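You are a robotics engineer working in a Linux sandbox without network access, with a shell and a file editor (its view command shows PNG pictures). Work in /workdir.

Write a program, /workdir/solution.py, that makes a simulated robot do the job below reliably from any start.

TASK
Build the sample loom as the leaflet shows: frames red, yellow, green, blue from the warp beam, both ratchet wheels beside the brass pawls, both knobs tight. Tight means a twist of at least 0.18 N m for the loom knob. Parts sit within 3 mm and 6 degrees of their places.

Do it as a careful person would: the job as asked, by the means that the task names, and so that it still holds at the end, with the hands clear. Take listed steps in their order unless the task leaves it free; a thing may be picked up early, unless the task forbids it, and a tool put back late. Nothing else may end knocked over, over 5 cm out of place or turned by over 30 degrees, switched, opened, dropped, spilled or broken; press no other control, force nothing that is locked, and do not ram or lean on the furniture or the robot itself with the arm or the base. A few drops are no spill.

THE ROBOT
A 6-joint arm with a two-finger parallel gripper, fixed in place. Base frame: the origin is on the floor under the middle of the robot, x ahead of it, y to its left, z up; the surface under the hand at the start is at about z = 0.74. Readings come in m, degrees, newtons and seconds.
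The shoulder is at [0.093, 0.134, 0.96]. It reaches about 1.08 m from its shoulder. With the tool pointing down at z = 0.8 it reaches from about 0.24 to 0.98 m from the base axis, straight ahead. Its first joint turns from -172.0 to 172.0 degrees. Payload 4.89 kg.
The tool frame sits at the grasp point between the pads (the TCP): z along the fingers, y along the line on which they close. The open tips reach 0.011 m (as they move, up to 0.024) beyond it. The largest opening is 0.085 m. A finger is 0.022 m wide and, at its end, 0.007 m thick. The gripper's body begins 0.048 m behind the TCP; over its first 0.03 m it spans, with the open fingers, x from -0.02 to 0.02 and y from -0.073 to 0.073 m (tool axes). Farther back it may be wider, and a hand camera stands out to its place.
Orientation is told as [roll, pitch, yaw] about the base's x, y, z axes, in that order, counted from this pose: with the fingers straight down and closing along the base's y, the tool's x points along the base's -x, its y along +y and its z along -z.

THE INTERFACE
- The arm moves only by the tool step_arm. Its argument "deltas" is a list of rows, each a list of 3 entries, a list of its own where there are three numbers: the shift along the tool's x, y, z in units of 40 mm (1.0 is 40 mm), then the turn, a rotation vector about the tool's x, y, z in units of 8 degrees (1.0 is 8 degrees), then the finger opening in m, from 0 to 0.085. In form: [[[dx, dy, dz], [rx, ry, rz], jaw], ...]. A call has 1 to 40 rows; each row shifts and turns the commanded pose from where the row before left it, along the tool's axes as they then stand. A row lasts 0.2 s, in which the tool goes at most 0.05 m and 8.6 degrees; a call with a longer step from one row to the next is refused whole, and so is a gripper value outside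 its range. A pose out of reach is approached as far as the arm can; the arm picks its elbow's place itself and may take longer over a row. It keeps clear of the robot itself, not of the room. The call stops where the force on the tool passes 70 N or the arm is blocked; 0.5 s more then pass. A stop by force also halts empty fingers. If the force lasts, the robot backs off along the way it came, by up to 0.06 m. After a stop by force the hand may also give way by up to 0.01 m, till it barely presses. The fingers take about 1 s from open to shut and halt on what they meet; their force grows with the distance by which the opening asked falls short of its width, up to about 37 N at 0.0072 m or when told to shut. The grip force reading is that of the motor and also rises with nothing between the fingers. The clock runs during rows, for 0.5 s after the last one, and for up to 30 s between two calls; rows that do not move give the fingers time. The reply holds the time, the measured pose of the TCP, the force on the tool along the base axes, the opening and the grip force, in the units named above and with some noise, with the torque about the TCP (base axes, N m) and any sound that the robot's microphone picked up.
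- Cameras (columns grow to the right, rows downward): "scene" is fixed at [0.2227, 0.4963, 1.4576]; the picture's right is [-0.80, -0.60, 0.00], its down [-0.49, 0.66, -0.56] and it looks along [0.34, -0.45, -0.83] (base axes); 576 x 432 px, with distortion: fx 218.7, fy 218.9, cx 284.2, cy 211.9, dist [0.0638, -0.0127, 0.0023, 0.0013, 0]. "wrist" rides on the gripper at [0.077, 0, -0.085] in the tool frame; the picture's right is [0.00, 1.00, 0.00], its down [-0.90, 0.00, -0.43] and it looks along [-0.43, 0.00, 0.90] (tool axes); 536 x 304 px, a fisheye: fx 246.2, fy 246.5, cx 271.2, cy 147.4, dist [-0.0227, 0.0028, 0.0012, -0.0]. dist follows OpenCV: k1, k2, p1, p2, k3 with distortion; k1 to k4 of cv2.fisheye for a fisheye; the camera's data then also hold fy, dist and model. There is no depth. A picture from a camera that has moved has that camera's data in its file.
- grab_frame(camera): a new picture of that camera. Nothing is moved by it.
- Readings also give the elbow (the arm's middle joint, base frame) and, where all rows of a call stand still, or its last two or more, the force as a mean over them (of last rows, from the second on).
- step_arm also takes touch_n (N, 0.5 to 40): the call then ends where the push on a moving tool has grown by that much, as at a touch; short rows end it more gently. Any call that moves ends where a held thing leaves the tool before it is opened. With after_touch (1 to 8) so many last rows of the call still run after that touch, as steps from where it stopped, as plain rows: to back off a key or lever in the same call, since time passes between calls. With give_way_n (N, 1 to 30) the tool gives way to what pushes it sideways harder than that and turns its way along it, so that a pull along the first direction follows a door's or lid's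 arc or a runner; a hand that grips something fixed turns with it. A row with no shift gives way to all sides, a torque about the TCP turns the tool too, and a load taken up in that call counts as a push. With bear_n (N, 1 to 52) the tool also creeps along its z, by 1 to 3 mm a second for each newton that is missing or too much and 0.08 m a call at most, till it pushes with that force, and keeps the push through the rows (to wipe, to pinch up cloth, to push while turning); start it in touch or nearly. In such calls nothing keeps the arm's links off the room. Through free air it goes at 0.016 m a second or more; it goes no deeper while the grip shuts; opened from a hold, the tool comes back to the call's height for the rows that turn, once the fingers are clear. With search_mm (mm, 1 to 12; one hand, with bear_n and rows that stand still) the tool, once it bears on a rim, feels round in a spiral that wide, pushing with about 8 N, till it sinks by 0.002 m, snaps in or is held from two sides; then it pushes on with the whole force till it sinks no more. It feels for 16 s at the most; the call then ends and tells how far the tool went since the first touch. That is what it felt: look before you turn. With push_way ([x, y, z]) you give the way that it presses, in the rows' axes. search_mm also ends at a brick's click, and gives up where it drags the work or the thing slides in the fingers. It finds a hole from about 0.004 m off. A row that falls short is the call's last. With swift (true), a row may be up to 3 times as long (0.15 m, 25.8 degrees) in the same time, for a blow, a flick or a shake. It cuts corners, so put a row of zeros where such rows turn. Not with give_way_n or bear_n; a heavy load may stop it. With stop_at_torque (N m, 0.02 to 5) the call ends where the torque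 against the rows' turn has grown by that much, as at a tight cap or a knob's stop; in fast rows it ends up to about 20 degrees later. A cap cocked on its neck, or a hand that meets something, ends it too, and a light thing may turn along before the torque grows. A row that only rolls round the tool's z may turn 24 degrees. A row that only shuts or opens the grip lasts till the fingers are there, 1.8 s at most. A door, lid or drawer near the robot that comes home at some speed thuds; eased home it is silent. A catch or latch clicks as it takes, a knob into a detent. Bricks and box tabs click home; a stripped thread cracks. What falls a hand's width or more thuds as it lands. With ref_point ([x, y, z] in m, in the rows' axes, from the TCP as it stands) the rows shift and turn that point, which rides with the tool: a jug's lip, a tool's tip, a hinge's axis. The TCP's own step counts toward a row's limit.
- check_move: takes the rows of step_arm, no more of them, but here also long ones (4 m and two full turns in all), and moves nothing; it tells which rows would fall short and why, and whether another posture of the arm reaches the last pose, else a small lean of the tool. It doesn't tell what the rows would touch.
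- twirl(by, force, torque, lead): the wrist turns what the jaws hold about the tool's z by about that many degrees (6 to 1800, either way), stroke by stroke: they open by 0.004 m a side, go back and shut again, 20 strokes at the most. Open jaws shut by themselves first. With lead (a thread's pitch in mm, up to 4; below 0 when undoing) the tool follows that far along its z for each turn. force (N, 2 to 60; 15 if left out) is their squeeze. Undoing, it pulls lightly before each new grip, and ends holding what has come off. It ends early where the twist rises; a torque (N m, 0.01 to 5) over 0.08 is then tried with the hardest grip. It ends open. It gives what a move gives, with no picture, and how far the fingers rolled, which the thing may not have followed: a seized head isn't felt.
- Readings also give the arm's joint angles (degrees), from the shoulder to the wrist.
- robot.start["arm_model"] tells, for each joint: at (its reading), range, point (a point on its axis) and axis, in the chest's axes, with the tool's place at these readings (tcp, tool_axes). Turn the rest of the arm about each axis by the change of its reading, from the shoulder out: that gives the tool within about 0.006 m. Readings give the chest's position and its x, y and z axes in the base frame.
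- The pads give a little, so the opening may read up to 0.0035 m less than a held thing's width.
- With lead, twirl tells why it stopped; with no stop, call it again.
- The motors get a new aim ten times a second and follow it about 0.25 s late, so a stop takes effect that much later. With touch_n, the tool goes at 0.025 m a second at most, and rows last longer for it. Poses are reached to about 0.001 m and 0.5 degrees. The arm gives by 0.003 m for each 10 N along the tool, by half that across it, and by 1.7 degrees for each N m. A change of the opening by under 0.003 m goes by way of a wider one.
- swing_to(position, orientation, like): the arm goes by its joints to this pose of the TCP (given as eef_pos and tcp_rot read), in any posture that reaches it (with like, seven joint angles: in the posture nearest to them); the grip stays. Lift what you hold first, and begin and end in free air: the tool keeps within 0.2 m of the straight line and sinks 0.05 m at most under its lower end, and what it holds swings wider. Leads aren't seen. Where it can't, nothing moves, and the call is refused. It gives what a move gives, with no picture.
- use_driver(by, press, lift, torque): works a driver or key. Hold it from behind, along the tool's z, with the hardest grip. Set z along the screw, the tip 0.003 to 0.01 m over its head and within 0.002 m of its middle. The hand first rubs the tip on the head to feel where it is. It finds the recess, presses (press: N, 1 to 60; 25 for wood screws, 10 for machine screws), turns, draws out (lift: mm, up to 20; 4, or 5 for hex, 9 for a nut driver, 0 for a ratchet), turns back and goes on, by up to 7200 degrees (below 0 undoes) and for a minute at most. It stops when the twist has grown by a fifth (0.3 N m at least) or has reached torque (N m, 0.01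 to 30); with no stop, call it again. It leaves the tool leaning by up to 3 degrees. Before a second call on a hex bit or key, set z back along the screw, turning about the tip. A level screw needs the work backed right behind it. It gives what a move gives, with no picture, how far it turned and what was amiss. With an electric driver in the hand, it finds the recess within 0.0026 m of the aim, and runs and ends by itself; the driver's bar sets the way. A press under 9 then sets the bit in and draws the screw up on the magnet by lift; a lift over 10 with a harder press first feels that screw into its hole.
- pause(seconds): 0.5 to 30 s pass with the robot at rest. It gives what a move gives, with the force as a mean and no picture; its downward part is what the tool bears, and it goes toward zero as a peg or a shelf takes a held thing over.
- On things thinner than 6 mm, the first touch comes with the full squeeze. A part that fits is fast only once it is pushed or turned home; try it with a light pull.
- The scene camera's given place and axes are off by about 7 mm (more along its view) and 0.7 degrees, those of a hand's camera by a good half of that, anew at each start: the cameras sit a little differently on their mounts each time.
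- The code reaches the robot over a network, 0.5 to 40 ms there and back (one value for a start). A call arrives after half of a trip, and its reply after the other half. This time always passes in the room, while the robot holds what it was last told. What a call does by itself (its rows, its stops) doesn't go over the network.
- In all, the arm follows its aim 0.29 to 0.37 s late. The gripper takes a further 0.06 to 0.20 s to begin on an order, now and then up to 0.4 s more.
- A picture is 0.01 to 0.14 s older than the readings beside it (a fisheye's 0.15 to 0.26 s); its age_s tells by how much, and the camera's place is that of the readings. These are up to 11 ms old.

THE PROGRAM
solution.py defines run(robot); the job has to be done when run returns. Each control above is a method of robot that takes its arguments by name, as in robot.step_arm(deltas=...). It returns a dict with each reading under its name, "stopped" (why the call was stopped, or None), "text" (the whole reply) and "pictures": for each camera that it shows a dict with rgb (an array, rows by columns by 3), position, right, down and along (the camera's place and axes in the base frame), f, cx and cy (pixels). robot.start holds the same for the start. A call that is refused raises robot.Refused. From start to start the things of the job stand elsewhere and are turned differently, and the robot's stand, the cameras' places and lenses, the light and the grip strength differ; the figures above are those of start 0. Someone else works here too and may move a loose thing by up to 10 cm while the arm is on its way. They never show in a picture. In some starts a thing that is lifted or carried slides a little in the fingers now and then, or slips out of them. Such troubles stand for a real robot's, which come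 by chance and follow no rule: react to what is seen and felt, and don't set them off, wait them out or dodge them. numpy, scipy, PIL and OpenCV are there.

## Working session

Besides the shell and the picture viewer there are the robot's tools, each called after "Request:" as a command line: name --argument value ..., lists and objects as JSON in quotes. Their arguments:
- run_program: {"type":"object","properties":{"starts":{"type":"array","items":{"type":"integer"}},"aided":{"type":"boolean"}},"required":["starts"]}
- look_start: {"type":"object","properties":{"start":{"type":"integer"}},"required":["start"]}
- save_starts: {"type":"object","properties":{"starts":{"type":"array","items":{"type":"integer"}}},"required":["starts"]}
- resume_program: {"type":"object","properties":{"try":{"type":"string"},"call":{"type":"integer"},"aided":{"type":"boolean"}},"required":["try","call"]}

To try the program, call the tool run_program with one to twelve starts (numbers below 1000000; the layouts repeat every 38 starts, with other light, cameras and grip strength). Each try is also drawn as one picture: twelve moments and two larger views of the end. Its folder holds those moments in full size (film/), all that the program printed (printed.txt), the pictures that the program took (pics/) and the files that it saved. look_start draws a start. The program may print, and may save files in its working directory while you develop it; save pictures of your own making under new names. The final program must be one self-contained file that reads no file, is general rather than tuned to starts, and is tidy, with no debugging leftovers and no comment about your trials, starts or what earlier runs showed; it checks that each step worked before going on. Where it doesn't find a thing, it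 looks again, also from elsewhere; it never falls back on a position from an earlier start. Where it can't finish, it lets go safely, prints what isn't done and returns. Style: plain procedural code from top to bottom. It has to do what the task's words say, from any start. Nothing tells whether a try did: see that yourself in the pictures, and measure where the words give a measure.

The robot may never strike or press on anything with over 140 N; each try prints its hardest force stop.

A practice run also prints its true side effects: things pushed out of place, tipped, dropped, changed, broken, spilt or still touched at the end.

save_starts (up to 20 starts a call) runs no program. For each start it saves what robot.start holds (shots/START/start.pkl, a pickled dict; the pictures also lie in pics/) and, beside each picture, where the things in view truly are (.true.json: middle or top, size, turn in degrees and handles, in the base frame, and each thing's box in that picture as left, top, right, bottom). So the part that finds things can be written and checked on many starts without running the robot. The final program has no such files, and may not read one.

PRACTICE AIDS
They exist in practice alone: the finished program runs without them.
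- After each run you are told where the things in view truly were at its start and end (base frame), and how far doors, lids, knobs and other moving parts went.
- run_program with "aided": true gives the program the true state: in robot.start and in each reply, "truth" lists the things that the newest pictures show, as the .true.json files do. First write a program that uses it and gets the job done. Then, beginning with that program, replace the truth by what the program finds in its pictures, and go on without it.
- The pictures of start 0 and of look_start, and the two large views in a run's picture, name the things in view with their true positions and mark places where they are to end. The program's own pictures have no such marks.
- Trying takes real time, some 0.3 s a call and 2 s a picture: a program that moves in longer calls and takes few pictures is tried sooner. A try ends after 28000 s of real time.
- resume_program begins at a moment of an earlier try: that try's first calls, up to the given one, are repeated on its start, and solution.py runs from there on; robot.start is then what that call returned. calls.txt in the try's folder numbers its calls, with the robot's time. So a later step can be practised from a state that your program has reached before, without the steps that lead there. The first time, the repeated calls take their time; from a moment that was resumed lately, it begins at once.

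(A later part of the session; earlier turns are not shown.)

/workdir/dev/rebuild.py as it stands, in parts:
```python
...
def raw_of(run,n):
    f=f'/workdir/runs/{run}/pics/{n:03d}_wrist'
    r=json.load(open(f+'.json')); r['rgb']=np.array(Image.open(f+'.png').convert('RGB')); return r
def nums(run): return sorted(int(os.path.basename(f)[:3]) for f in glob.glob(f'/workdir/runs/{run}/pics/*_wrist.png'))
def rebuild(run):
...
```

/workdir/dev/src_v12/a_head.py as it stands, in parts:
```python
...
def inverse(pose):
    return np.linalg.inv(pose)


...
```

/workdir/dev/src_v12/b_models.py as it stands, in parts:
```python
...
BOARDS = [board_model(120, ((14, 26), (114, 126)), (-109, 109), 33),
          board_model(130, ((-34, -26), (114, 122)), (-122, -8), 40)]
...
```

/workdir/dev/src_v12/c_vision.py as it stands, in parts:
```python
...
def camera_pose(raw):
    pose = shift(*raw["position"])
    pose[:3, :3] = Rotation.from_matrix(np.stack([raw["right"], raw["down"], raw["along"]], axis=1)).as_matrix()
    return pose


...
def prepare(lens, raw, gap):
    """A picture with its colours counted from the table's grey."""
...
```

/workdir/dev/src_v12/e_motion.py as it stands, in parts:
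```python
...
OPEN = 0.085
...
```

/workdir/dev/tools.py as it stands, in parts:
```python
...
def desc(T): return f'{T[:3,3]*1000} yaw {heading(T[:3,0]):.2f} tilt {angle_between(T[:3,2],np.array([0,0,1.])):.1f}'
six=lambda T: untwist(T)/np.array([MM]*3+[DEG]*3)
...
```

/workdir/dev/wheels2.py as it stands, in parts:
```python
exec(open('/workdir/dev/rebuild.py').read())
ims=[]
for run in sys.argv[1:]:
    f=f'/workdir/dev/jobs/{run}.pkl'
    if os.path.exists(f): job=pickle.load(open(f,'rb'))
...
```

Request:
run_program --starts '[2001,2004,2007,2010,2013,2016,2019,2022,2025,2027,2030,2034]' --aided false

```text
start 2001: the program ran to its end; ended at 1023 s after 400 calls; force stops 0; side effects: none; picture: runs/033_start2001/film.png
truly, at the start (base frame, m): loom frame middle [0.595, -0.388, 0.808], turned 140.0 degrees; red heddle frame middle [0.807, -0.216, 0.793], turned -128.0 degrees; yellow heddle frame middle [0.888, -0.113, 0.793], turned -128.0 degrees; green heddle frame middle [0.78, -0.251, 0.793], turned -128.0 degrees; blue heddle frame middle [0.861, -0.147, 0.793], turned -128.0 degrees; reed middle [0.834, -0.182, 0.785], turned -128.0 degrees; warp beam middle [0.428, -0.544, 0.773], turned -134.0 degrees; take-up roller middle [0.379, -0.594, 0.773], turned -134.0 degrees; cross beam middle [0.739, -0.108, 0.758], turned -38.0 degrees; cross beam middle [0.692, -0.071, 0.758], turned -38.0 degrees; reed rail middle [0.29, -0.583, 0.757], turned 49.0 degrees; castle board middle [0.325, -0.733, 0.755], turned -120.0 degrees; loom knob middle [0.285, -0.479, 0.758], turned -134.0 degrees; loom knob middle [0.189, -0.568, 0.758], turned -147.0 degrees; beam board middle [0.329, -0.584, 0.76], turned -134.0 degrees
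truly, at the end (base frame, m): loom frame middle [0.595, -0.388, 0.808], turned 140.0 degrees; red heddle frame middle [0.629, -0.418, 0.812], turned 140.0 degrees; yellow heddle frame middle [0.612, -0.406, 0.812], turned 140.0 degrees; green heddle frame middle [0.597, -0.392, 0.812], turned 140.0 degrees; blue heddle frame middle [0.582, -0.38, 0.812], turned 140.0 degrees; reed middle [0.545, -0.349, 0.804], turned 140.0 degrees; warp beam middle [0.672, -0.451, 0.785], turned 140.0 degrees; take-up roller middle [0.516, -0.322, 0.785], turned 140.0 degrees; cross beam middle [0.701, -0.48, 0.831], turned -40.0 degrees; cross beam middle [0.487, -0.299, 0.831], turned -40.0 degrees; reed rail middle [0.545, -0.349, 0.846], turned 140.0 degrees; castle board middle [0.605, -0.398, 0.864], turned -40.0 degrees; loom knob middle [0.653, -0.343, 0.879], turned 91.0 degrees; loom knob middle [0.557, -0.456, 0.879], turned 149.0 degrees
back cross beam: it is no longer where it was
The loom is built.

start 2004: the program ran to its end; ended at 1921 s after 985 calls; force stops 0; side effects: none; picture: runs/033_start2004/film.png
truly, at the start (base frame, m): loom frame middle [0.497, -0.508, 0.808], turned 143.0 degrees; red heddle frame middle [0.751, -0.312, 0.793], turned -132.0 degrees; yellow heddle frame middle [0.839, -0.214, 0.793], turned -132.0 degrees; green heddle frame middle [0.721, -0.345, 0.793], turned -132.0 degrees; blue heddle frame middle [0.81, -0.247, 0.793], turned -132.0 degrees; reed middle [0.78, -0.28, 0.785], turned -132.0 degrees; warp beam middle [0.39, -0.655, 0.773], turned -133.0 degrees; take-up roller middle [0.054, -0.767, 0.755], turned -155.0 degrees; cross beam middle [0.691, -0.199, 0.758], turned -42.0 degrees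; cross beam middle [0.647, -0.159, 0.758], turned -42.0 degrees; reed rail middle [0.304, -0.75, 0.757], turned -133.0 degrees; castle board middle [0.241, -0.866, 0.753], turned 114.0 degrees; loom knob middle [0.216, -0.519, 0.754], turned 41.0 degrees; loom knob middle [0.218, -0.636, 0.758], turned 95.0 degrees; beam board middle [0.292, -0.697, 0.76], turned -133.0 degrees
truly, at the end (base frame, m): loom frame middle [0.497, -0.508, 0.808], turned 143.0 degrees; red heddle frame middle [0.532, -0.536, 0.812], turned 143.0 degrees; yellow heddle frame middle [0.515, -0.525, 0.812], turned 143.0 degrees; green heddle frame middle [0.5, -0.512, 0.812], turned 143.0 degrees; blue heddle frame middle [0.484, -0.5, 0.812], turned 142.0 degrees; reed middle [0.445, -0.472, 0.804], turned 142.0 degrees; warp beam middle [0.576, -0.568, 0.785], turned 143.0 degrees; take-up roller middle [0.415, -0.446, 0.785], turned 143.0 degrees; cross beam middle [0.385, -0.424, 0.831], turned -38.0 degrees; cross beam middle [0.607, -0.594, 0.831], turned -37.0 degrees; reed rail middle [0.446, -0.471, 0.846], turned -37.0 degrees; castle board middle [0.508, -0.519, 0.864], turned 143.0 degrees; loom knob middle [0.566, -0.34, 0.749], turned 54.0 degrees; loom knob middle [0.463, -0.578, 0.879], turned 160.0 degrees
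yellow heddle frame: it is not to be found
first knob: it does not sit right
first knob: it does not go in as it is held
first knob: it does not go in as it is held
first knob: it does not go in as it is held
first knob: it does not go in as it is held
first knob: it does not go in as it is held
first knob: it does not go in as it is held
Stopped: the first knob could not be put in.
Not done: first knob, second knob.

start 2007: the program ran to its end; ended at 993 s after 384 calls; force stops 0; side effects: none; picture: runs/033_start2007/film.png
truly, at the start (base frame, m): loom frame middle [0.552, -0.472, 0.808], turned -135.0 degrees; red heddle frame middle [0.766, -0.325, 0.793], turned -137.0 degrees; yellow heddle frame middle [0.863, -0.236, 0.793], turned -137.0 degrees; green heddle frame middle [0.734, -0.355, 0.793], turned -137.0 degrees; blue heddle frame middle [0.831, -0.266, 0.793], turned -137.0 degrees; reed middle [0.799, -0.295, 0.785], turned -137.0 degrees; warp beam middle [0.393, -0.651, 0.773], turned -135.0 degrees; take-up roller middle [0.344, -0.7, 0.773], turned -135.0 degrees; cross beam middle [0.717, -0.207, 0.758], turned -47.0 degrees; cross beam middle [0.676, -0.163, 0.758], turned -47.0 degrees; reed rail middle [0.304, -0.742, 0.757], turned -135.0 degrees; castle board middle [0.176, -0.79, 0.753], turned 104.0 degrees; loom knob middle [0.261, -0.549, 0.758], turned -110.0 degrees; loom knob middle [0.209, -0.614, 0.758], turned -169.0 degrees; beam board middle [0.293, -0.689, 0.76], turned -135.0 degrees
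truly, at the end (base frame, m): loom frame middle [0.552, -0.472, 0.808], turned -135.0 degrees; red heddle frame middle [0.585, -0.441, 0.812], turned -135.0 degrees; yellow heddle frame middle [0.572, -0.455, 0.812], turned -135.0 degrees; blue heddle frame middle [0.543, -0.483, 0.812], turned -135.0 degrees; reed middle [0.509, -0.517, 0.804], turned -135.0 degrees; warp beam middle [0.623, -0.4, 0.785], turned -135.0 degrees; take-up roller middle [0.479, -0.543, 0.785], turned -135.0 degrees; cross beam middle [0.653, -0.374, 0.831], turned -135.0 degrees; cross beam middle [0.455, -0.572, 0.831], turned -135.0 degrees; reed rail middle [0.508, -0.518, 0.846], turned -135.0 degrees; castle board middle [0.565, -0.463, 0.864], turned 45.0 degrees; loom knob middle [0.512, -0.41, 0.879], turned 109.0 degrees; loom knob middle [0.616, -0.515, 0.879], turned 28.0 degrees
back cross beam: it slipped out of the fingers
The loom is built.

start 2010: the program ran to its end; ended at 1058 s after 422 calls; force stops 0; side effects: none; picture: runs/033_start2010/film.png
truly, at the start (base frame, m): loom frame middle [0.6, -0.375, 0.808], turned -45.0 degrees; red heddle frame middle [0.772, -0.25, 0.793], turned -131.0 degrees; yellow heddle frame middle [0.859, -0.151, 0.793], turned -131.0 degrees; green heddle frame middle [0.743, -0.283, 0.793], turned -131.0 degrees; blue heddle frame middle [0.83, -0.184, 0.793], turned -131.0 degrees; reed middle [0.801, -0.217, 0.785], turned -131.0 degrees; warp beam middle [0.417, -0.562, 0.773], turned -127.0 degrees; take-up roller middle [0.197, -0.712, 0.76], turned -176.0 degrees; cross beam middle [0.711, -0.137, 0.758], turned -41.0 degrees; cross beam middle [0.634, -0.07, 0.758], turned 154.0 degrees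; reed rail middle [0.342, -0.665, 0.757], turned -127.0 degrees; castle board middle [0.32, -0.804, 0.753], turned 137.0 degrees; loom knob middle [0.217, -0.525, 0.758], turned 56.0 degrees; loom knob middle [0.126, -0.637, 0.753], turned 110.0 degrees; beam board middle [0.324, -0.614, 0.76], turned -127.0 degrees
truly, at the end (base frame, m): loom frame middle [0.6, -0.375, 0.808], turned -45.0 degrees; red heddle frame middle [0.569, -0.341, 0.812], turned 135.0 degrees; yellow heddle frame middle [0.584, -0.356, 0.812], turned 135.0 degrees; green heddle frame middle [0.598, -0.369, 0.812], turned 135.0 degrees; blue heddle frame middle [0.612, -0.385, 0.812], turned 135.0 degrees; reed middle [0.647, -0.418, 0.804], turned 135.0 degrees; warp beam middle [0.529, -0.305, 0.785], turned -44.0 degrees; take-up roller middle [0.671, -0.448, 0.785], turned -45.0 degrees; cross beam middle [0.503, -0.275, 0.831], turned -45.0 degrees; cross beam middle [0.7, -0.472, 0.831], turned 135.0 degrees; reed rail middle [0.647, -0.418, 0.846], turned -45.0 degrees; castle board middle [0.591, -0.363, 0.864], turned 135.0 degrees; loom knob middle [0.643, -0.31, 0.879], turned -19.0 degrees; loom knob middle [0.539, -0.415, 0.879], turned -167.0 degrees
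second knob: it slipped out of the fingers
The loom is built.

start 2013: the program ran to its end; ended at 911 s after 357 calls; force stops 0; side effects: none; picture: runs/033_start2013/film.png
truly, at the start (base frame, m): loom frame middle [0.571, -0.444, 0.808], turned -134.0 degrees; red heddle frame middle [0.795, -0.288, 0.793], turned -138.0 degrees; yellow heddle frame middle [0.892, -0.199, 0.793], turned -138.0 degrees; green heddle frame middle [0.762, -0.317, 0.793], turned -138.0 degrees; blue heddle frame middle [0.86, -0.229, 0.793], turned -138.0 degrees; reed middle [0.827, -0.258, 0.785], turned -138.0 degrees; warp beam middle [0.433, -0.627, 0.773], turned -134.0 degrees; take-up roller middle [0.473, -0.337, 0.754], turned -56.0 degrees; cross beam middle [0.747, -0.169, 0.758], turned -48.0 degrees; cross beam middle [0.706, -0.125, 0.758], turned -48.0 degrees; reed rail middle [0.383, -0.796, 0.757], turned 52.0 degrees; castle board middle [0.214, -0.817, 0.751], turned 142.0 degrees; loom knob middle [0.27, -0.553, 0.758], turned -11.0 degrees; loom knob middle [0.154, -0.583, 0.749], turned 127.0 degrees; shaft board middle [0.78, -0.206, 0.756], turned -138.0 degrees
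truly, at the end (base frame, m): loom frame middle [0.571, -0.444, 0.808], turned -134.0 degrees; red heddle frame middle [0.604, -0.413, 0.812], turned -134.0 degrees; green heddle frame middle [0.577, -0.442, 0.812], turned -133.0 degrees; blue heddle frame middle [0.563, -0.457, 0.812], turned -134.0 degrees; reed middle [0.529, -0.49, 0.804], turned -134.0 degrees; warp beam middle [0.641, -0.373, 0.785], turned -134.0 degrees; take-up roller middle [0.501, -0.519, 0.785], turned -134.0 degrees; cross beam middle [0.67, -0.345, 0.831], turned -134.0 degrees; cross beam middle [0.476, -0.546, 0.831], turned -134.0 degrees; reed rail middle [0.529, -0.491, 0.846], turned 47.0 degrees; castle board middle [0.583, -0.435, 0.864], turned -134.0 degrees; loom knob middle [0.53, -0.383, 0.879], turned -171.0 degrees; loom knob middle [0.637, -0.485, 0.879], turned -23.0 degrees
The loom is built.

start 2016: the program ran to its end; ended at 999 s after 394 calls; force stops 0; side effects: none; picture: runs/033_start2016/film.png
truly, at the start (base frame, m): loom frame middle [0.636, -0.269, 0.808], turned 130.0 degrees; red heddle frame middle [0.83, -0.173, 0.793], turned -136.0 degrees; yellow heddle frame middle [0.925, -0.081, 0.793], turned -136.0 degrees; green heddle frame middle [0.799, -0.203, 0.793], turned -136.0 degrees; blue heddle frame middle [0.894, -0.112, 0.793], turned -136.0 degrees; reed middle [0.862, -0.142, 0.785], turned -136.0 degrees; warp beam middle [0.499, -0.472, 0.762], turned -52.0 degrees; take-up roller middle [0.182, -0.635, 0.754], turned 46.0 degrees; cross beam middle [0.779, -0.056, 0.758], turned -46.0 degrees; cross beam middle [0.714, -0.022, 0.758], turned 132.0 degrees; reed rail middle [0.357, -0.628, 0.757],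 turned -138.0 degrees; castle board middle [0.312, -0.709, 0.755], turned -162.0 degrees; loom knob middle [0.426, -0.409, 0.749], turned 111.0 degrees; loom knob middle [0.228, -0.484, 0.758], turned -55.0 degrees; beam board middle [0.35, -0.574, 0.76], turned -138.0 degrees
truly, at the end (base frame, m): loom frame middle [0.636, -0.269, 0.808], turned 130.0 degrees; red heddle frame middle [0.663, -0.305, 0.812], turned 129.0 degrees; yellow heddle frame middle [0.65, -0.29, 0.812], turned 130.0 degrees; green heddle frame middle [0.638, -0.274, 0.812], turned 130.0 degrees; blue heddle frame middle [0.625, -0.259, 0.812], turned 130.0 degrees; reed middle [0.594, -0.223, 0.804], turned 130.0 degrees; warp beam middle [0.699, -0.346, 0.785], turned 130.0 degrees; take-up roller middle [0.571, -0.19, 0.785], turned 130.0 degrees; cross beam middle [0.723, -0.377, 0.831], turned -50.0 degrees; cross beam middle [0.545, -0.163, 0.831], turned 130.0 degrees; reed rail middle [0.594, -0.222, 0.846], turned -50.0 degrees; castle board middle [0.644, -0.282, 0.864], turned -50.0 degrees; loom knob middle [0.701, -0.235, 0.879], turned -90.0 degrees; loom knob middle [0.587, -0.329, 0.879], turned 60.0 degrees
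front cross beam: it slipped out of the fingers
The loom is built.

start 2019: the program ran to its end; ended at 1036 s after 402 calls; force stops 0; side effects: none; picture: runs/033_start2019/film.png
truly, at the start (base frame, m): loom frame middle [0.535, -0.399, 0.808], turned 15.0 degrees; red heddle frame middle [0.764, -0.247, 0.793], turned -135.0 degrees; yellow heddle frame middle [0.858, -0.153, 0.793], turned -135.0 degrees; green heddle frame middle [0.733, -0.278, 0.793], turned -135.0 degrees; blue heddle frame middle [0.827, -0.185, 0.793], turned -135.0 degrees; reed middle [0.795, -0.216, 0.785], turned -135.0 degrees; warp beam middle [0.387, -0.579, 0.773], turned -134.0 degrees; take-up roller middle [0.228, -0.771, 0.769], turned -145.0 degrees; cross beam middle [0.711, -0.131, 0.758], turned -45.0 degrees; cross beam middle [0.641, -0.07, 0.758], turned 103.0 degrees; reed rail middle [0.3, -0.673, 0.757], turned -134.0 degrees; castle board middle [0.178, -0.771, 0.752], turned 150.0 degrees; loom knob middle [0.272, -0.513, 0.758], turned -143.0 degrees; loom knob middle [0.085, -0.602, 0.752], turned 160.0 degrees; beam board middle [0.288, -0.62, 0.76], turned -134.0 degrees
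truly, at the end (base frame, m): loom frame middle [0.535, -0.399, 0.808], turned 15.0 degrees; red heddle frame middle [0.491, -0.407, 0.812], turned -165.0 degrees; yellow heddle frame middle [0.51, -0.402, 0.812], turned -165.0 degrees; blue heddle frame middle [0.549, -0.393, 0.812], turned -165.0 degrees; reed middle [0.595, -0.38, 0.804], turned -165.0 degrees; warp beam middle [0.439, -0.425, 0.785], turned 15.0 degrees; take-up roller middle [0.635, -0.372, 0.785], turned 15.0 degrees; cross beam middle [0.669, -0.361, 0.831], turned 15.0 degrees; cross beam middle [0.399, -0.433, 0.831], turned 15.0 degrees; reed rail middle [0.595, -0.38, 0.846], turned -165.0 degrees; castle board middle [0.52, -0.4, 0.864], turned -165.0 degrees; loom knob middle [0.501, -0.329, 0.879], turned 54.0 degrees; loom knob middle [0.538, -0.472, 0.879], turned -96.0 degrees
first knob: it is no longer where it was
The loom is built.

start 2022: the program ran to its end; ended at 962 s after 372 calls; force stops 0; side effects: none; picture: runs/033_start2022/film.png
truly, at the start (base frame, m): loom frame middle [0.573, -0.452, 0.808], turned -123.0 degrees; red heddle frame middle [0.793, -0.279, 0.793], turned -141.0 degrees; yellow heddle frame middle [0.896, -0.196, 0.793], turned -141.0 degrees; green heddle frame middle [0.759, -0.307, 0.793], turned -141.0 degrees; blue heddle frame middle [0.861, -0.224, 0.793], turned -141.0 degrees; reed middle [0.827, -0.252, 0.785], turned -141.0 degrees; warp beam middle [0.437, -0.629, 0.773], turned -133.0 degrees; take-up roller middle [0.389, -0.68, 0.773], turned -133.0 degrees; cross beam middle [0.752, -0.158, 0.758], turned -51.0 degrees; cross beam middle [0.733, -0.097, 0.758], turned -47.0 degrees; reed rail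 middle [0.403, -0.784, 0.757], turned -142.0 degrees; castle board middle [0.201, -0.763, 0.753], turned -44.0 degrees; loom knob middle [0.231, -0.523, 0.749], turned -127.0 degrees; loom knob middle [0.202, -0.599, 0.758], turned -99.0 degrees
truly, at the end (base frame, m): loom frame middle [0.573, -0.452, 0.808], turned -123.0 degrees; red heddle frame middle [0.599, -0.415, 0.812], turned -123.0 degrees; green heddle frame middle [0.579, -0.449, 0.812], turned -123.0 degrees; blue heddle frame middle [0.567, -0.466, 0.812], turned -123.0 degrees; reed middle [0.541, -0.506, 0.804], turned -123.0 degrees; warp beam middle [0.628, -0.368, 0.785], turned -123.0 degrees; take-up roller middle [0.519, -0.539, 0.785], turned -123.0 degrees; cross beam middle [0.652, -0.336, 0.831], turned -123.0 degrees; cross beam middle [0.499, -0.57, 0.831], turned -123.0 degrees; reed rail middle [0.541, -0.507, 0.846], turned -123.0 degrees; castle board middle [0.584, -0.441, 0.864], turned 57.0 degrees; loom knob middle [0.521, -0.4, 0.879], turned 18.0 degrees; loom knob middle [0.645, -0.481, 0.879], turned 45.0 degrees
The loom is built.

start 2025: the program ran to its end; ended at 1120 s after 484 calls; force stops 0; side effects: none; picture: runs/033_start2025/film.png
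truly, at the start (base frame, m): loom frame middle [0.462, -0.469, 0.808], turned 28.0 degrees; red heddle frame middle [0.715, -0.335, 0.793], turned -133.0 degrees; yellow heddle frame middle [0.806, -0.238, 0.793], turned -133.0 degrees; green heddle frame middle [0.685, -0.367, 0.793], turned -133.0 degrees; blue heddle frame middle [0.775, -0.27, 0.793], turned -133.0 degrees; reed middle [0.745, -0.303, 0.785], turned -133.0 degrees; warp beam middle [0.351, -0.682, 0.773], turned -132.0 degrees; take-up roller middle [0.201, -0.919, 0.754], turned 42.0 degrees; cross beam middle [0.658, -0.221, 0.758], turned -43.0 degrees; cross beam middle [0.614, -0.18, 0.758], turned -43.0 degrees; reed rail middle [0.317, -0.882, 0.757], turned -153.0 degrees; castle board middle [0.081, -0.752, 0.754], turned 55.0 degrees; loom knob middle [0.187, -0.578, 0.758], turned -31.0 degrees; loom knob middle [0.186, -0.697, 0.758], turned -38.0 degrees; shaft board middle [0.694, -0.255, 0.756], turned -133.0 degrees
truly, at the end (base frame, m): loom frame middle [0.462, -0.469, 0.808], turned 28.0 degrees; red heddle frame middle [0.421, -0.49, 0.812], turned -152.0 degrees; yellow heddle frame middle [0.439, -0.48, 0.812], turned -151.0 degrees; blue heddle frame middle [0.474, -0.459, 0.812], turned -151.0 degrees; reed middle [0.516, -0.438, 0.804], turned -151.0 degrees; warp beam middle [0.373, -0.516, 0.785], turned 28.0 degrees; take-up roller middle [0.552, -0.421, 0.785], turned -152.0 degrees; cross beam middle [0.338, -0.534, 0.831], turned -152.0 degrees; cross beam middle [0.583, -0.401, 0.831], turned -151.0 degrees; reed rail middle [0.515, -0.437, 0.846], turned -152.0 degrees; castle board middle [0.447, -0.475, 0.864], turned 28.0 degrees; loom knob middle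 [0.483, -0.54, 0.879], turned 169.0 degrees; loom knob middle [0.412, -0.409, 0.879], turned 142.0 degrees
take-up roller: it is no longer where it was
front cross beam: it does not go in as it is held
The loom is built.

start 2027: the program ran to its end; ended at 1008 s after 392 calls; force stops 0; side effects: none; picture: runs/033_start2027/film.png
truly, at the start (base frame, m): loom frame middle [0.546, -0.271, 0.808], turned 76.0 degrees; red heddle frame middle [0.748, -0.085, 0.793], turned -134.0 degrees; yellow heddle frame middle [0.84, 0.01, 0.793], turned -134.0 degrees; green heddle frame middle [0.718, -0.116, 0.793], turned -134.0 degrees; blue heddle frame middle [0.809, -0.021, 0.793], turned -134.0 degrees; reed middle [0.779, -0.053, 0.785], turned -134.0 degrees; warp beam middle [0.4, -0.454, 0.773], turned -136.0 degrees; take-up roller middle [0.266, -0.681, 0.757], turned -152.0 degrees; cross beam middle [0.692, 0.03, 0.758], turned -44.0 degrees; cross beam middle [0.649, 0.072, 0.758], turned -44.0 degrees; reed rail middle [0.31, -0.545, 0.757], turned -136.0 degrees; castle board middle [0.188, -0.63, 0.746], turned -148.0 degrees; loom knob middle [0.244, -0.323, 0.751], turned 56.0 degrees; loom knob middle [0.262, -0.261, 0.749], turned 171.0 degrees; shaft board middle [0.728, -0.004, 0.756], turned -134.0 degrees
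truly, at the end (base frame, m): loom frame middle [0.547, -0.271, 0.808], turned 76.0 degrees; red heddle frame middle [0.534, -0.315, 0.812], turned -105.0 degrees; green heddle frame middle [0.542, -0.275, 0.812], turned -104.0 degrees; blue heddle frame middle [0.548, -0.257, 0.812], turned -104.0 degrees; reed middle [0.561, -0.21, 0.804], turned -104.0 degrees; warp beam middle [0.521, -0.368, 0.785], turned 76.0 degrees; take-up roller middle [0.572, -0.172, 0.785], turned 76.0 degrees; cross beam middle [0.51, -0.406, 0.831], turned -104.0 degrees; cross beam middle [0.579, -0.135, 0.831], turned -104.0 degrees; reed rail middle [0.56, -0.209, 0.846], turned -104.0 degrees; castle board middle [0.541, -0.286, 0.864], turned -104.0 degrees; loom knob middle [0.613, -0.304, 0.879], turned -152.0 degrees; loom knob middle [0.469, -0.267, 0.879], turned -24.0 degrees
The loom is built.

start 2030: the program ran to its end; ended at 1035 s after 452 calls; force stops 0; side effects: none; picture: runs/033_start2030/film.png
truly, at the start (base frame, m): loom frame middle [0.439, -0.642, 0.808], turned 116.0 degrees; red heddle frame middle [0.672, -0.445, 0.793], turned -138.0 degrees; yellow heddle frame middle [0.771, -0.357, 0.793], turned -138.0 degrees; green heddle frame middle [0.639, -0.474, 0.793], turned -138.0 degrees; blue heddle frame middle [0.738, -0.387, 0.793], turned -138.0 degrees; reed middle [0.705, -0.416, 0.785], turned -138.0 degrees; warp beam middle [0.299, -0.777, 0.773], turned -132.0 degrees; take-up roller middle [0.107, -0.979, 0.768], turned -39.0 degrees; cross beam middle [0.625, -0.326, 0.758], turned -48.0 degrees; cross beam middle [0.585, -0.282, 0.758], turned -48.0 degrees; reed rail middle [0.215, -0.874, 0.757],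 turned -132.0 degrees; castle board middle [0.17, -0.982, 0.754], turned -160.0 degrees; loom knob middle [0.104, -0.722, 0.758], turned -94.0 degrees; loom knob middle [0.056, -0.77, 0.758], turned -72.0 degrees
truly, at the end (base frame, m): loom frame middle [0.439, -0.642, 0.808], turned 116.0 degrees; red heddle frame middle [0.457, -0.683, 0.812], turned 116.0 degrees; yellow heddle frame middle [0.447, -0.665, 0.812], turned 116.0 degrees; green heddle frame middle [0.439, -0.648, 0.812], turned 116.0 degrees; blue heddle frame middle [0.43, -0.63, 0.812], turned 116.0 degrees; reed middle [0.409, -0.586, 0.804], turned 116.0 degrees; take-up roller middle [0.39, -0.552, 0.785], turned -64.0 degrees; cross beam middle [0.498, -0.768, 0.831], turned -64.0 degrees; cross beam middle [0.375, -0.518, 0.831], turned -64.0 degrees; reed rail middle [0.408, -0.586, 0.846], turned -64.0 degrees; castle board middle [0.443, -0.657, 0.864], turned -64.0 degrees; loom knob middle [0.51, -0.624, 0.879], turned 109.0 degrees; loom knob middle [0.378, -0.689, 0.879], turned 17.0 degrees
The loom is built.

start 2034: the program ran to its end; ended at 805 s after 327 calls; force stops 0; side effects: none; picture: runs/033_start2034/film.png
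truly, at the start (base frame, m): loom frame middle [0.598, -0.332, 0.808], turned -73.0 degrees; red heddle frame middle [0.835, -0.176, 0.793], turned -135.0 degrees; yellow heddle frame middle [0.928, -0.083, 0.793], turned -135.0 degrees; green heddle frame middle [0.804, -0.207, 0.793], turned -135.0 degrees; blue heddle frame middle [0.897, -0.114, 0.793], turned -135.0 degrees; reed middle [0.866, -0.145, 0.785], turned -135.0 degrees; warp beam middle [0.483, -0.52, 0.773], turned -134.0 degrees; take-up roller middle [0.248, -0.796, 0.755], turned -160.0 degrees; cross beam middle [0.779, -0.092, 0.758], turned 141.0 degrees; cross beam middle [0.709, -0.019, 0.758], turned 107.0 degrees; reed rail middle [0.395, -0.613, 0.757], turned -134.0 degrees; castle board middle [0.348, -0.661, 0.755], turned -134.0 degrees; loom knob middle [0.302, -0.462, 0.758], turned -45.0 degrees; loom knob middle [0.184, -0.642, 0.749], turned 169.0 degrees
truly, at the end (base frame, m): loom frame middle [0.597, -0.331, 0.808], turned -73.0 degrees; red heddle frame middle [0.586, -0.287, 0.812], turned -73.0 degrees; yellow heddle frame middle [0.592, -0.306, 0.812], turned 107.0 degrees; green heddle frame middle [0.597, -0.326, 0.812], turned -73.0 degrees; blue heddle frame middle [0.603, -0.344, 0.812], turned 107.0 degrees; reed middle [0.866, -0.145, 0.785], turned -135.0 degrees; warp beam middle [0.567, -0.236, 0.785], turned -73.0 degrees; take-up roller middle [0.627, -0.43, 0.785], turned 107.0 degrees; cross beam middle [0.779, -0.092, 0.758], turned 141.0 degrees; cross beam middle [0.709, -0.019, 0.758], turned 107.0 degrees; reed rail middle [0.395, -0.613, 0.757], turned -134.0 degrees; castle board middle [0.348, -0.661, 0.755], turned -134.0 degrees; loom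 knob middle [0.302, -0.462, 0.758], turned -45.0 degrees; loom knob middle [0.184, -0.642, 0.749], turned 169.0 degrees
reed: it is not to be found
reed: it is not to be found
reed: it is not to be found
Stopped: the reed could not be put in.
Not done: reed, reed rail, back cross beam, front cross beam, castle board, first knob, second knob.
```

View /workdir/runs/033_start2034/film.png

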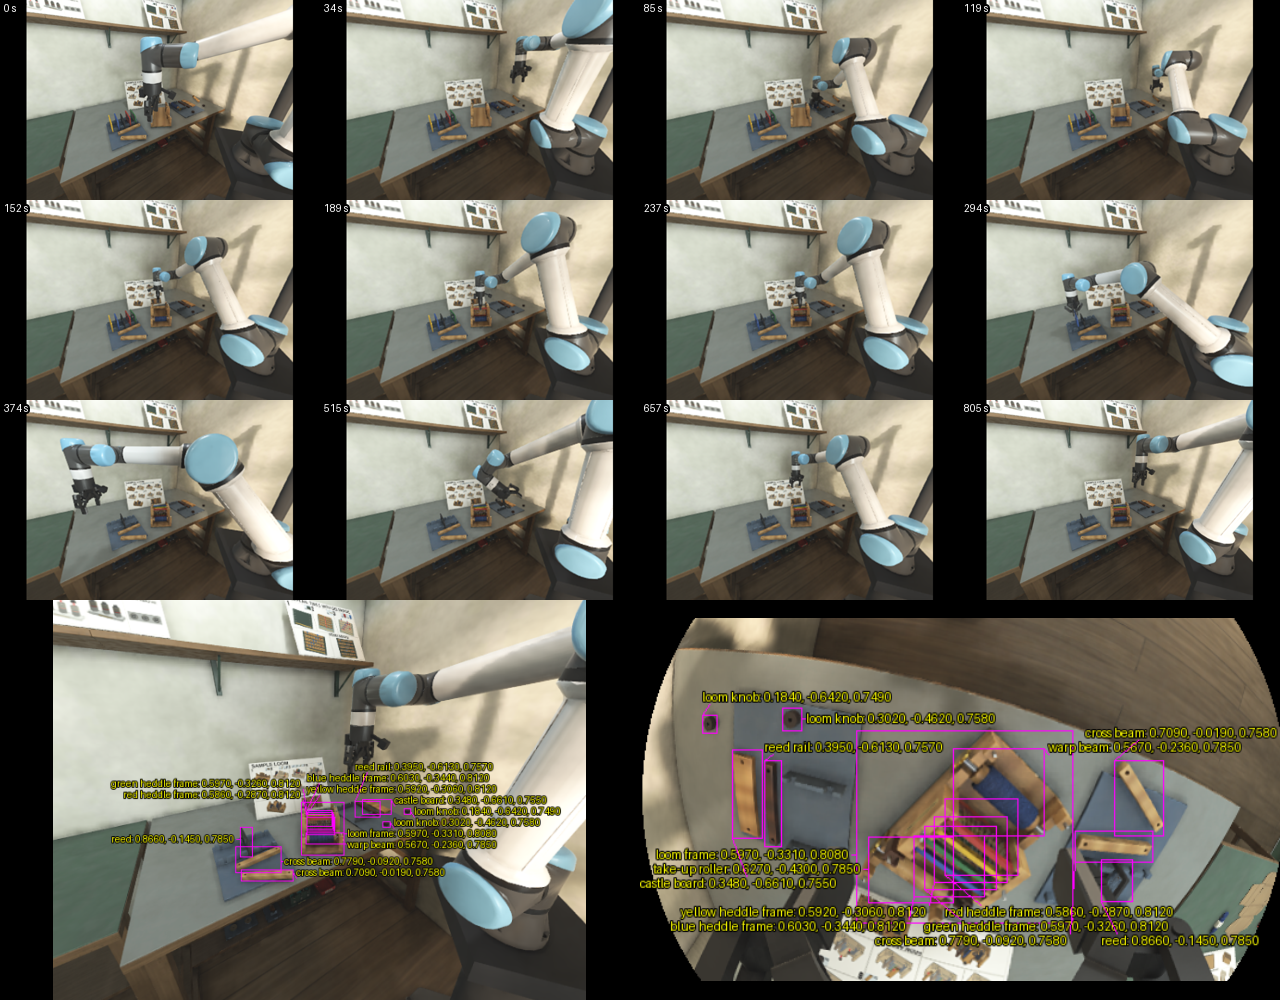

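View /workdir/runs/033_start2004/film.png

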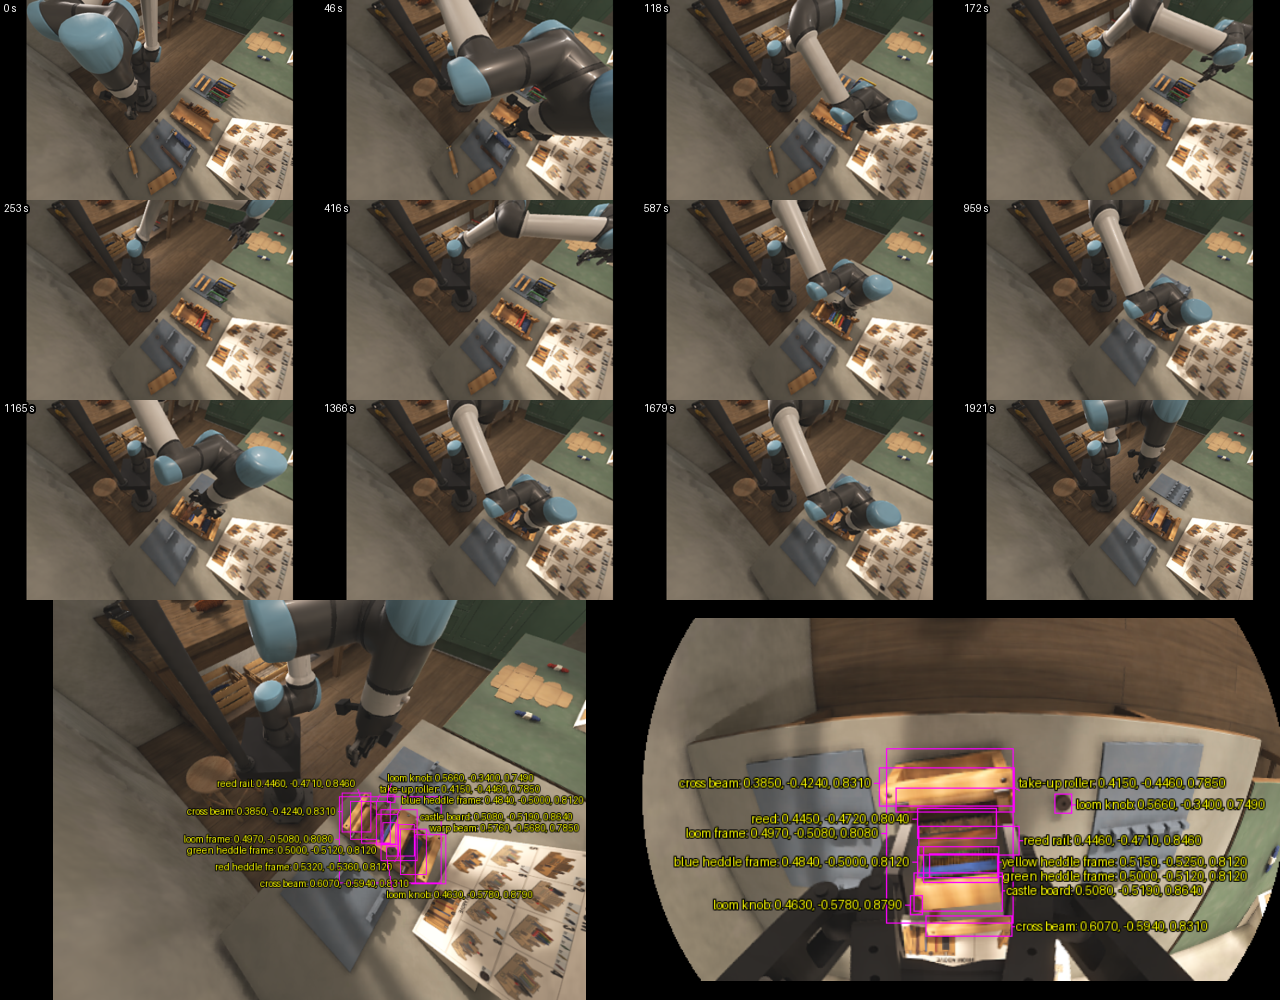

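```bash
cd /workdir; cat dev/rebuild.py; ls runs/033_start2034/pics | grep wrist.png | tr '\n' ' ' | tail -c 1500; echo; sed -n 150,215p runs/033_start2034/calls.txt | cut -c1-150; grep -n "def judge" -B2 -A25 solution.py
```

```text
exec(open('/workdir/dev/tools.py').read())
import os
def raw_of(run,n):
    f=f'/workdir/runs/{run}/pics/{n:03d}_wrist'
    r=json.load(open(f+'.json')); r['rgb']=np.array(Image.open(f+'.png').convert('RGB')); return r
def nums(run): return sorted(int(os.path.basename(f)[:3]) for f in glob.glob(f'/workdir/runs/{run}/pics/*_wrist.png'))
def rebuild(run):
    ns=iter([n for n in nums(run) if n>0])
    g=globals()
    keep={k:g[k] for k in ('photo','move','travel')}
    r=raw_of(run,nums(run)[0]); lens=mk_lens(); lens.focal=np.array([r['f'],r['fy']]); lens.centre=np.array([r['cx'],r['cy']]); lens.dist=np.array(r['dist'])
    job=SimpleNamespace(jaw=OPEN,gap=OPEN,held=None,grip=None,width=None,loom=None,bench=None,leaflet=None,bare=None,boards=[],bumps=[],tried=[],doubts=0,searches=0,parts=parts_list(),shoulder=np.array([0,0,0.96]),lens=lens)
    job.shoulder=pickle.load(open('/workdir/runs/030_start40/end.pkl','rb'))['shoulder']
    def ph(job):
        p=prepare(job.lens,raw_of(run,next(ns)),OPEN); job.tool=job.aim=p.tool; return p
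    g.update(photo=ph,move=lambda *a,**k:True,travel=lambda *a,**k:True)
    get_bearings(job); g.update(keep)
    return job
g 076_wrist.png 080_wrist.png 082_wrist.png 091_wrist.png 094_wrist.png 097_wrist.png 100_wrist.png 104_wrist.png 107_wrist.png 109_wrist.png 122_wrist.png 126_wrist.png 128_wrist.png 131_wrist.png 135_wrist.png 138_wrist.png 140_wrist.png 153_wrist.png 156_wrist.png 158_wrist.png 161_wrist.png 164_wrist.png 167_wrist.png 169_wrist.png 179_wrist.png 182_wrist.png 184_wrist.png 186_wrist.png 189_wrist.png 193_wrist.png 195_wrist.png 205_wrist.png 208_wrist.png 210_wrist.png 213_wrist.png 215_wrist.png 217_wrist.png 219_wrist.png 222_wrist.png 224_wrist.png 226_wrist.png 229_wrist.png 231_wrist.png 233_wrist.png 235_wrist.png 237_wrist.png 239_wrist.png 241_wrist.png 243_wrist.png 245_wrist.png 248_wrist.png 250_wrist.png 253_wrist.png 255_wrist.png 257_wrist.png 260_wrist.png 262_wrist.png 264_wrist.png 266_wrist.png 269_wrist.png 271_wrist.png 273_wrist.png 276_wrist.png 278_wrist.png 280_wrist.png 282_wrist.png 285_wrist.png 287_wrist.png 289_wrist.png 291_wrist.png 293_wrist.png 295_wrist.png 297_wrist.png 299_wrist.png 301_wrist.png 303_wrist.png 306_wrist.png 308_wrist.png 310_wrist.png 312_wrist.png 315_wrist.png 317_wrist.png 319_wrist.png 321_wrist.png 323_wrist.png 326_wrist.png 328_wrist.png 330_wrist.png 332_wrist.png 335_wrist.png 337_wrist.png 339_wrist.png 341_wrist.png 343_wrist.png 345_wrist.png 347_wrist.png 349_wrist.png 351_wrist.png 353_wrist.png 356_wrist.png 358_wrist.png 360_wrist.png 362_wrist.png 364_wrist.png 366_wrist.png 369_wrist.png 371_wrist.png 
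150 279.1 s step_arm
151 279.1 s grab_frame
152 281.0 s step_arm
153 283.6 s step_arm
154 283.6 s grab_frame
155 285.3 s step_arm
156 285.3 s grab_frame
157 287.2 s step_arm
158 287.3 s grab_frame
159 290.3 s step_arm
160 291.8 s step_arm
161 291.8 s grab_frame
162 293.9 s step_arm
163 299.8 s step_arm
164 299.8 s grab_frame
165 301.3 s step_arm
166 301.3 s grab_frame
167 302.6 s step_arm
168 303.7 s step_arm
169 306.3 s step_arm
170 310.9 s step_arm
171 313.3 s step_arm
172 314.9 s step_arm
173 315.9 s step_arm
174 318.5 s step_arm
175 318.5 s grab_frame
176 320.4 s step_arm
177 324.5 s step_arm
178 324.5 s grab_frame
179 326.1 s step_arm
180 326.1 s grab_frame
181 330.4 s step_arm
182 330.4 s grab_frame
183 333.8 s step_arm
184 333.8 s grab_frame
185 337.3 s step_arm
186 337.3 s grab_frame
187 347.7 s step_arm
188 347.8 s grab_frame
189 349.4 s step_arm
190 349.4 s grab_frame
191 359.5 s step_arm
192 359.5 s grab_frame
193 361.2 s step_arm
194 361.2 s grab_frame
195 374.5 s step_arm
196 374.5 s grab_frame
197 376.9 s step_arm
198 377.0 s grab_frame
199 379.4 s step_arm
200 379.4 s grab_frame
201 381.7 s step_arm
202 381.7 s grab_frame
203 383.9 s step_arm
204 383.9 s grab_frame
205 386.4 s step_arm
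206 386.4 s grab_frame
207 388.8 s step_arm
208 388.9 s grab_frame
209 391.3 s step_arm
210 391.3 s grab_frame
211 393.8 s step_arm
212 393.8 s grab_frame
213 396.0 s step_arm
214 396.0 s grab_frame
215 415.7 s step_arm
729-
730-
731:def judge(pictures, item, pose, reaches, blockers):
732-    """The part's pose fitted from this one, and how well its edges and colours show there.
733-
734-    A slight lean is hard to see, so the part counts as level unless a lean fits clearly better.
735-    """
736-    pose, quality = fit(pictures, item.shape, pose, LOOSE, reaches, blockers)
737-    _, frame, rest = stances(item, pose)[0]
738-    long = half_sizes(item, rest)[0] > 0.045
739-    along = frame[:3, 0] * [1, 1, long]
740-    level = shift(*frame[:3, 3]) @ turn("z", heading(along)) @ turn("y", angle_between(along, UP) - 90)
741-    if item.kind != "roller" and angle_between(level[:3, 2], frame[:3, 2]) < 15:
742-        sigma = np.r_[LOOSE[:3], np.array([0.05, 12 if long else 0.05, 12]) @ np.abs(rest[:3, :3])]
743-        other = fit(pictures, item.shape, level @ rest, sigma, reaches[-3:], blockers)
744-        pose, quality = other if other[1] > quality - 0.05 else (pose, quality)
745-    turns, frame, rest = stances(item, pose)[0]
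746-    pose = frame @ rest if turns else frame
747-    return pose, quality * np.sqrt(surface_match(pictures, item.shape, pose, blockers))
748-
749-
750-def find_part(pictures, item, bench, blockers):
751-    """The poses on the bench at which the pictures may show this part, each with its quality.
752-
753-    A part that has strayed may have fallen over.
754-    """
755-    results = []
756-    for _, rest in item.rests[:1] + item.rests[4:5] * (item.strayed_to is not None):
```

```bash
cd /workdir; export OMP_NUM_THREADS=1
cat > dev/t2034.py <<'E'
exec(open('/workdir/dev/rebuild.py').read())
run='033_start2034'; job=rebuild(run)
j=SimpleNamespace(**vars(job)); j.boards=[([b is s for b in BOARDS].index(True),p) for s,p in job.boards]; pickle.dump(j,open(f'dev/jobs/{run}.pkl','wb'))
for p in job.parts: print(p.name, None if p.pose is None else desc(p.pose))
print(six(job.lens.correction),[desc(p) for _,p in job.boards])
for n in nums(run):
    if 175<n<232: print(n,desc(prepare(job.lens,raw_of(run,n),OPEN).tool))
E
cat > dev/t2004.py <<'E'
exec(open('/workdir/dev/rebuild.py').read())
run='033_start2004'; job=rebuild(run)
j=SimpleNamespace(**vars(job)); j.boards=[([b is s for b in BOARDS].index(True),p) for s,p in job.boards]; pickle.dump(j,open(f'dev/jobs/{run}.pkl','wb'))
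for p in job.parts: print(p.name, None if p.pose is None else desc(p.pose))
print(six(job.lens.correction),[desc(p) for _,p in job.boards])
calls=[l.split() for l in open(f'runs/{run}/calls.txt') if l[0].isdigit()]
g=[c for c in calls if 'grab_frame' in c[3]]; ns=[n for n in nums(run) if n>0]; print(len(g),len(ns),[c[:2] for c in calls if 'twirl' in c[3]])
for c,n in zip(g,ns):
    if 190<float(c[1])<260 or 850<float(c[1])<1200: print(c[:2],n,desc(camera_pose(raw_of(run,n))@inverse(job.lens.mount)))
E
(python3 dev/t2004.py > /tmp/b.txt 2>&1 &) ; python3 dev/t2034.py; sleep 4; cat /tmp/b.txt
```

```text
warp beam [ 483.86 -520.55  772.14] yaw -44.43 tilt 0.5
take-up roller [ 245.7  -791.22  757.05] yaw 110.24 tilt 1.0
red heddle frame [ 834.93 -174.93  792.84] yaw -44.60 tilt 1.3
yellow heddle frame [927.61 -82.17 792.89] yaw -45.06 tilt 0.1
green heddle frame [ 803.11 -206.65  793.17] yaw -45.12 tilt 0.1
blue heddle frame [ 896.09 -113.13  792.69] yaw -44.83 tilt 0.3
reed [ 864.68 -144.33  785.3 ] yaw -44.92 tilt 0.8
reed rail [ 394.01 -611.7   757.86] yaw -44.42 tilt 0.3
back cross beam [779.14 -92.36 757.42] yaw -129.19 tilt 7.7
front cross beam [707.74 -18.45 758.09] yaw 16.56 tilt 1.8
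castle board [ 347.38 -659.06  755.31] yaw -44.42 tilt 0.4
first knob [ 183.29 -641.34  749.4 ] yaw -132.70 tilt 0.0
second knob [ 300.9  -462.22  756.17] yaw -175.19 tilt 0.0
[ 4.64 -0.57  4.12  0.08  0.27 -0.01] ['[ 383.   -559.85  740.  ] yaw -134.46 tilt 0.0']
179 [ 597.41 -326.02  925.55] yaw -162.82 tilt 179.7
182 [ 860.37 -174.99  967.26] yaw 135.44 tilt 179.7
184 [ 896.61 -113.55  907.66] yaw 135.46 tilt 179.8
186 [ 897.6  -113.94  868.12] yaw 135.08 tilt 179.7
189 [ 896.5  -113.56  835.92] yaw 134.58 tilt 179.7
193 [ 602.49 -344.78  980.12] yaw 17.46 tilt 179.7
195 [ 603.41 -345.33  955.08] yaw 17.46 tilt 179.7
205 [ 603.39 -344.53  924.42] yaw 17.43 tilt 179.8
208 [ 929.41 -109.93  951.28] yaw 135.12 tilt 179.2
210 [ 864.39 -142.99  891.01] yaw 135.08 tilt 179.2
213 [ 869.29 -114.91 1000.24] yaw 80.81 tilt 179.8
215 [ 835.58 -139.97 1000.23] yaw 170.40 tilt 179.8
217 [ 860.33 -172.96 1000.69] yaw -99.42 tilt 179.6
219 [950.86 -27.63 826.07] yaw -37.32 tilt 129.0
222 [1021.08   31.97  840.76] yaw -37.33 tilt 129.1
224 [990.19  86.92 911.64] yaw -63.60 tilt 124.4
226 [1015.47   60.24  825.55] yaw -63.60 tilt 124.4
229 [ 842.07  107.06 1039.88] yaw -172.56 tilt 179.8
231 [ 666.38  -66.15 1039.73] yaw 174.58 tilt 180.0
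warp beam [ 391.12 -656.55  771.09] yaw -42.87 tilt 0.8
take-up roller [  54.55 -769.92  754.03] yaw -67.32 tilt 1.3
red heddle frame [ 750.38 -312.1   793.44] yaw -41.99 tilt 0.5
yellow heddle frame [ 839.08 -214.38  791.95] yaw -42.50 tilt 0.8
green heddle frame [ 721.17 -345.14  793.09] yaw -42.44 tilt 0.2
blue heddle frame [ 809.88 -247.31  792.26] yaw -42.06 tilt 0.1
reed [ 779.99 -280.11  785.2 ] yaw -41.90 tilt 0.9
reed rail [ 304.32 -749.75  756.86] yaw -42.96 tilt 0.3
back cross beam [ 691.35 -198.98  757.38] yaw -132.06 tilt 0.1
front cross beam [ 646.86 -158.7   757.27] yaw -132.03 tilt 0.1
castle board [ 241.76 -868.42  748.38] yaw 23.01 tilt 2.3
first knob [ 217.79 -636.11  756.89] yaw -177.67 tilt 0.0
second knob [ 214.55 -517.41  744.25] yaw 125.95 tilt 0.0
[ 3.42  1.05 -7.19 -0.18  0.04  0.01] ['[ 292.59 -697.76  740.  ] yaw -132.78 tilt 0.0', '[ 727.86 -233.55  740.  ] yaw -131.91 tilt 0.0']
270 270 [['441', '958.5'], ['443', '1013.2'], ['445', '1065.2'], ['446', '1077.9']]
Traceback (most recent call last):
  File "/workdir/dev/t2004.py", line 9, in <module>
    if 190<float(c[1])<260 or 850<float(c[1])<1200: print(c[:2],n,desc(camera_pose(raw_of(run,n))@inverse(job.lens.mount)))
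                                                                                   ~~~~~~^^^^^^^
  File "<string>", line 5, in raw_of
FileNotFoundError: [Errno 2] No such file or directory: '/workdir/runs/033_start2004/pics/103_wrist.json'
```

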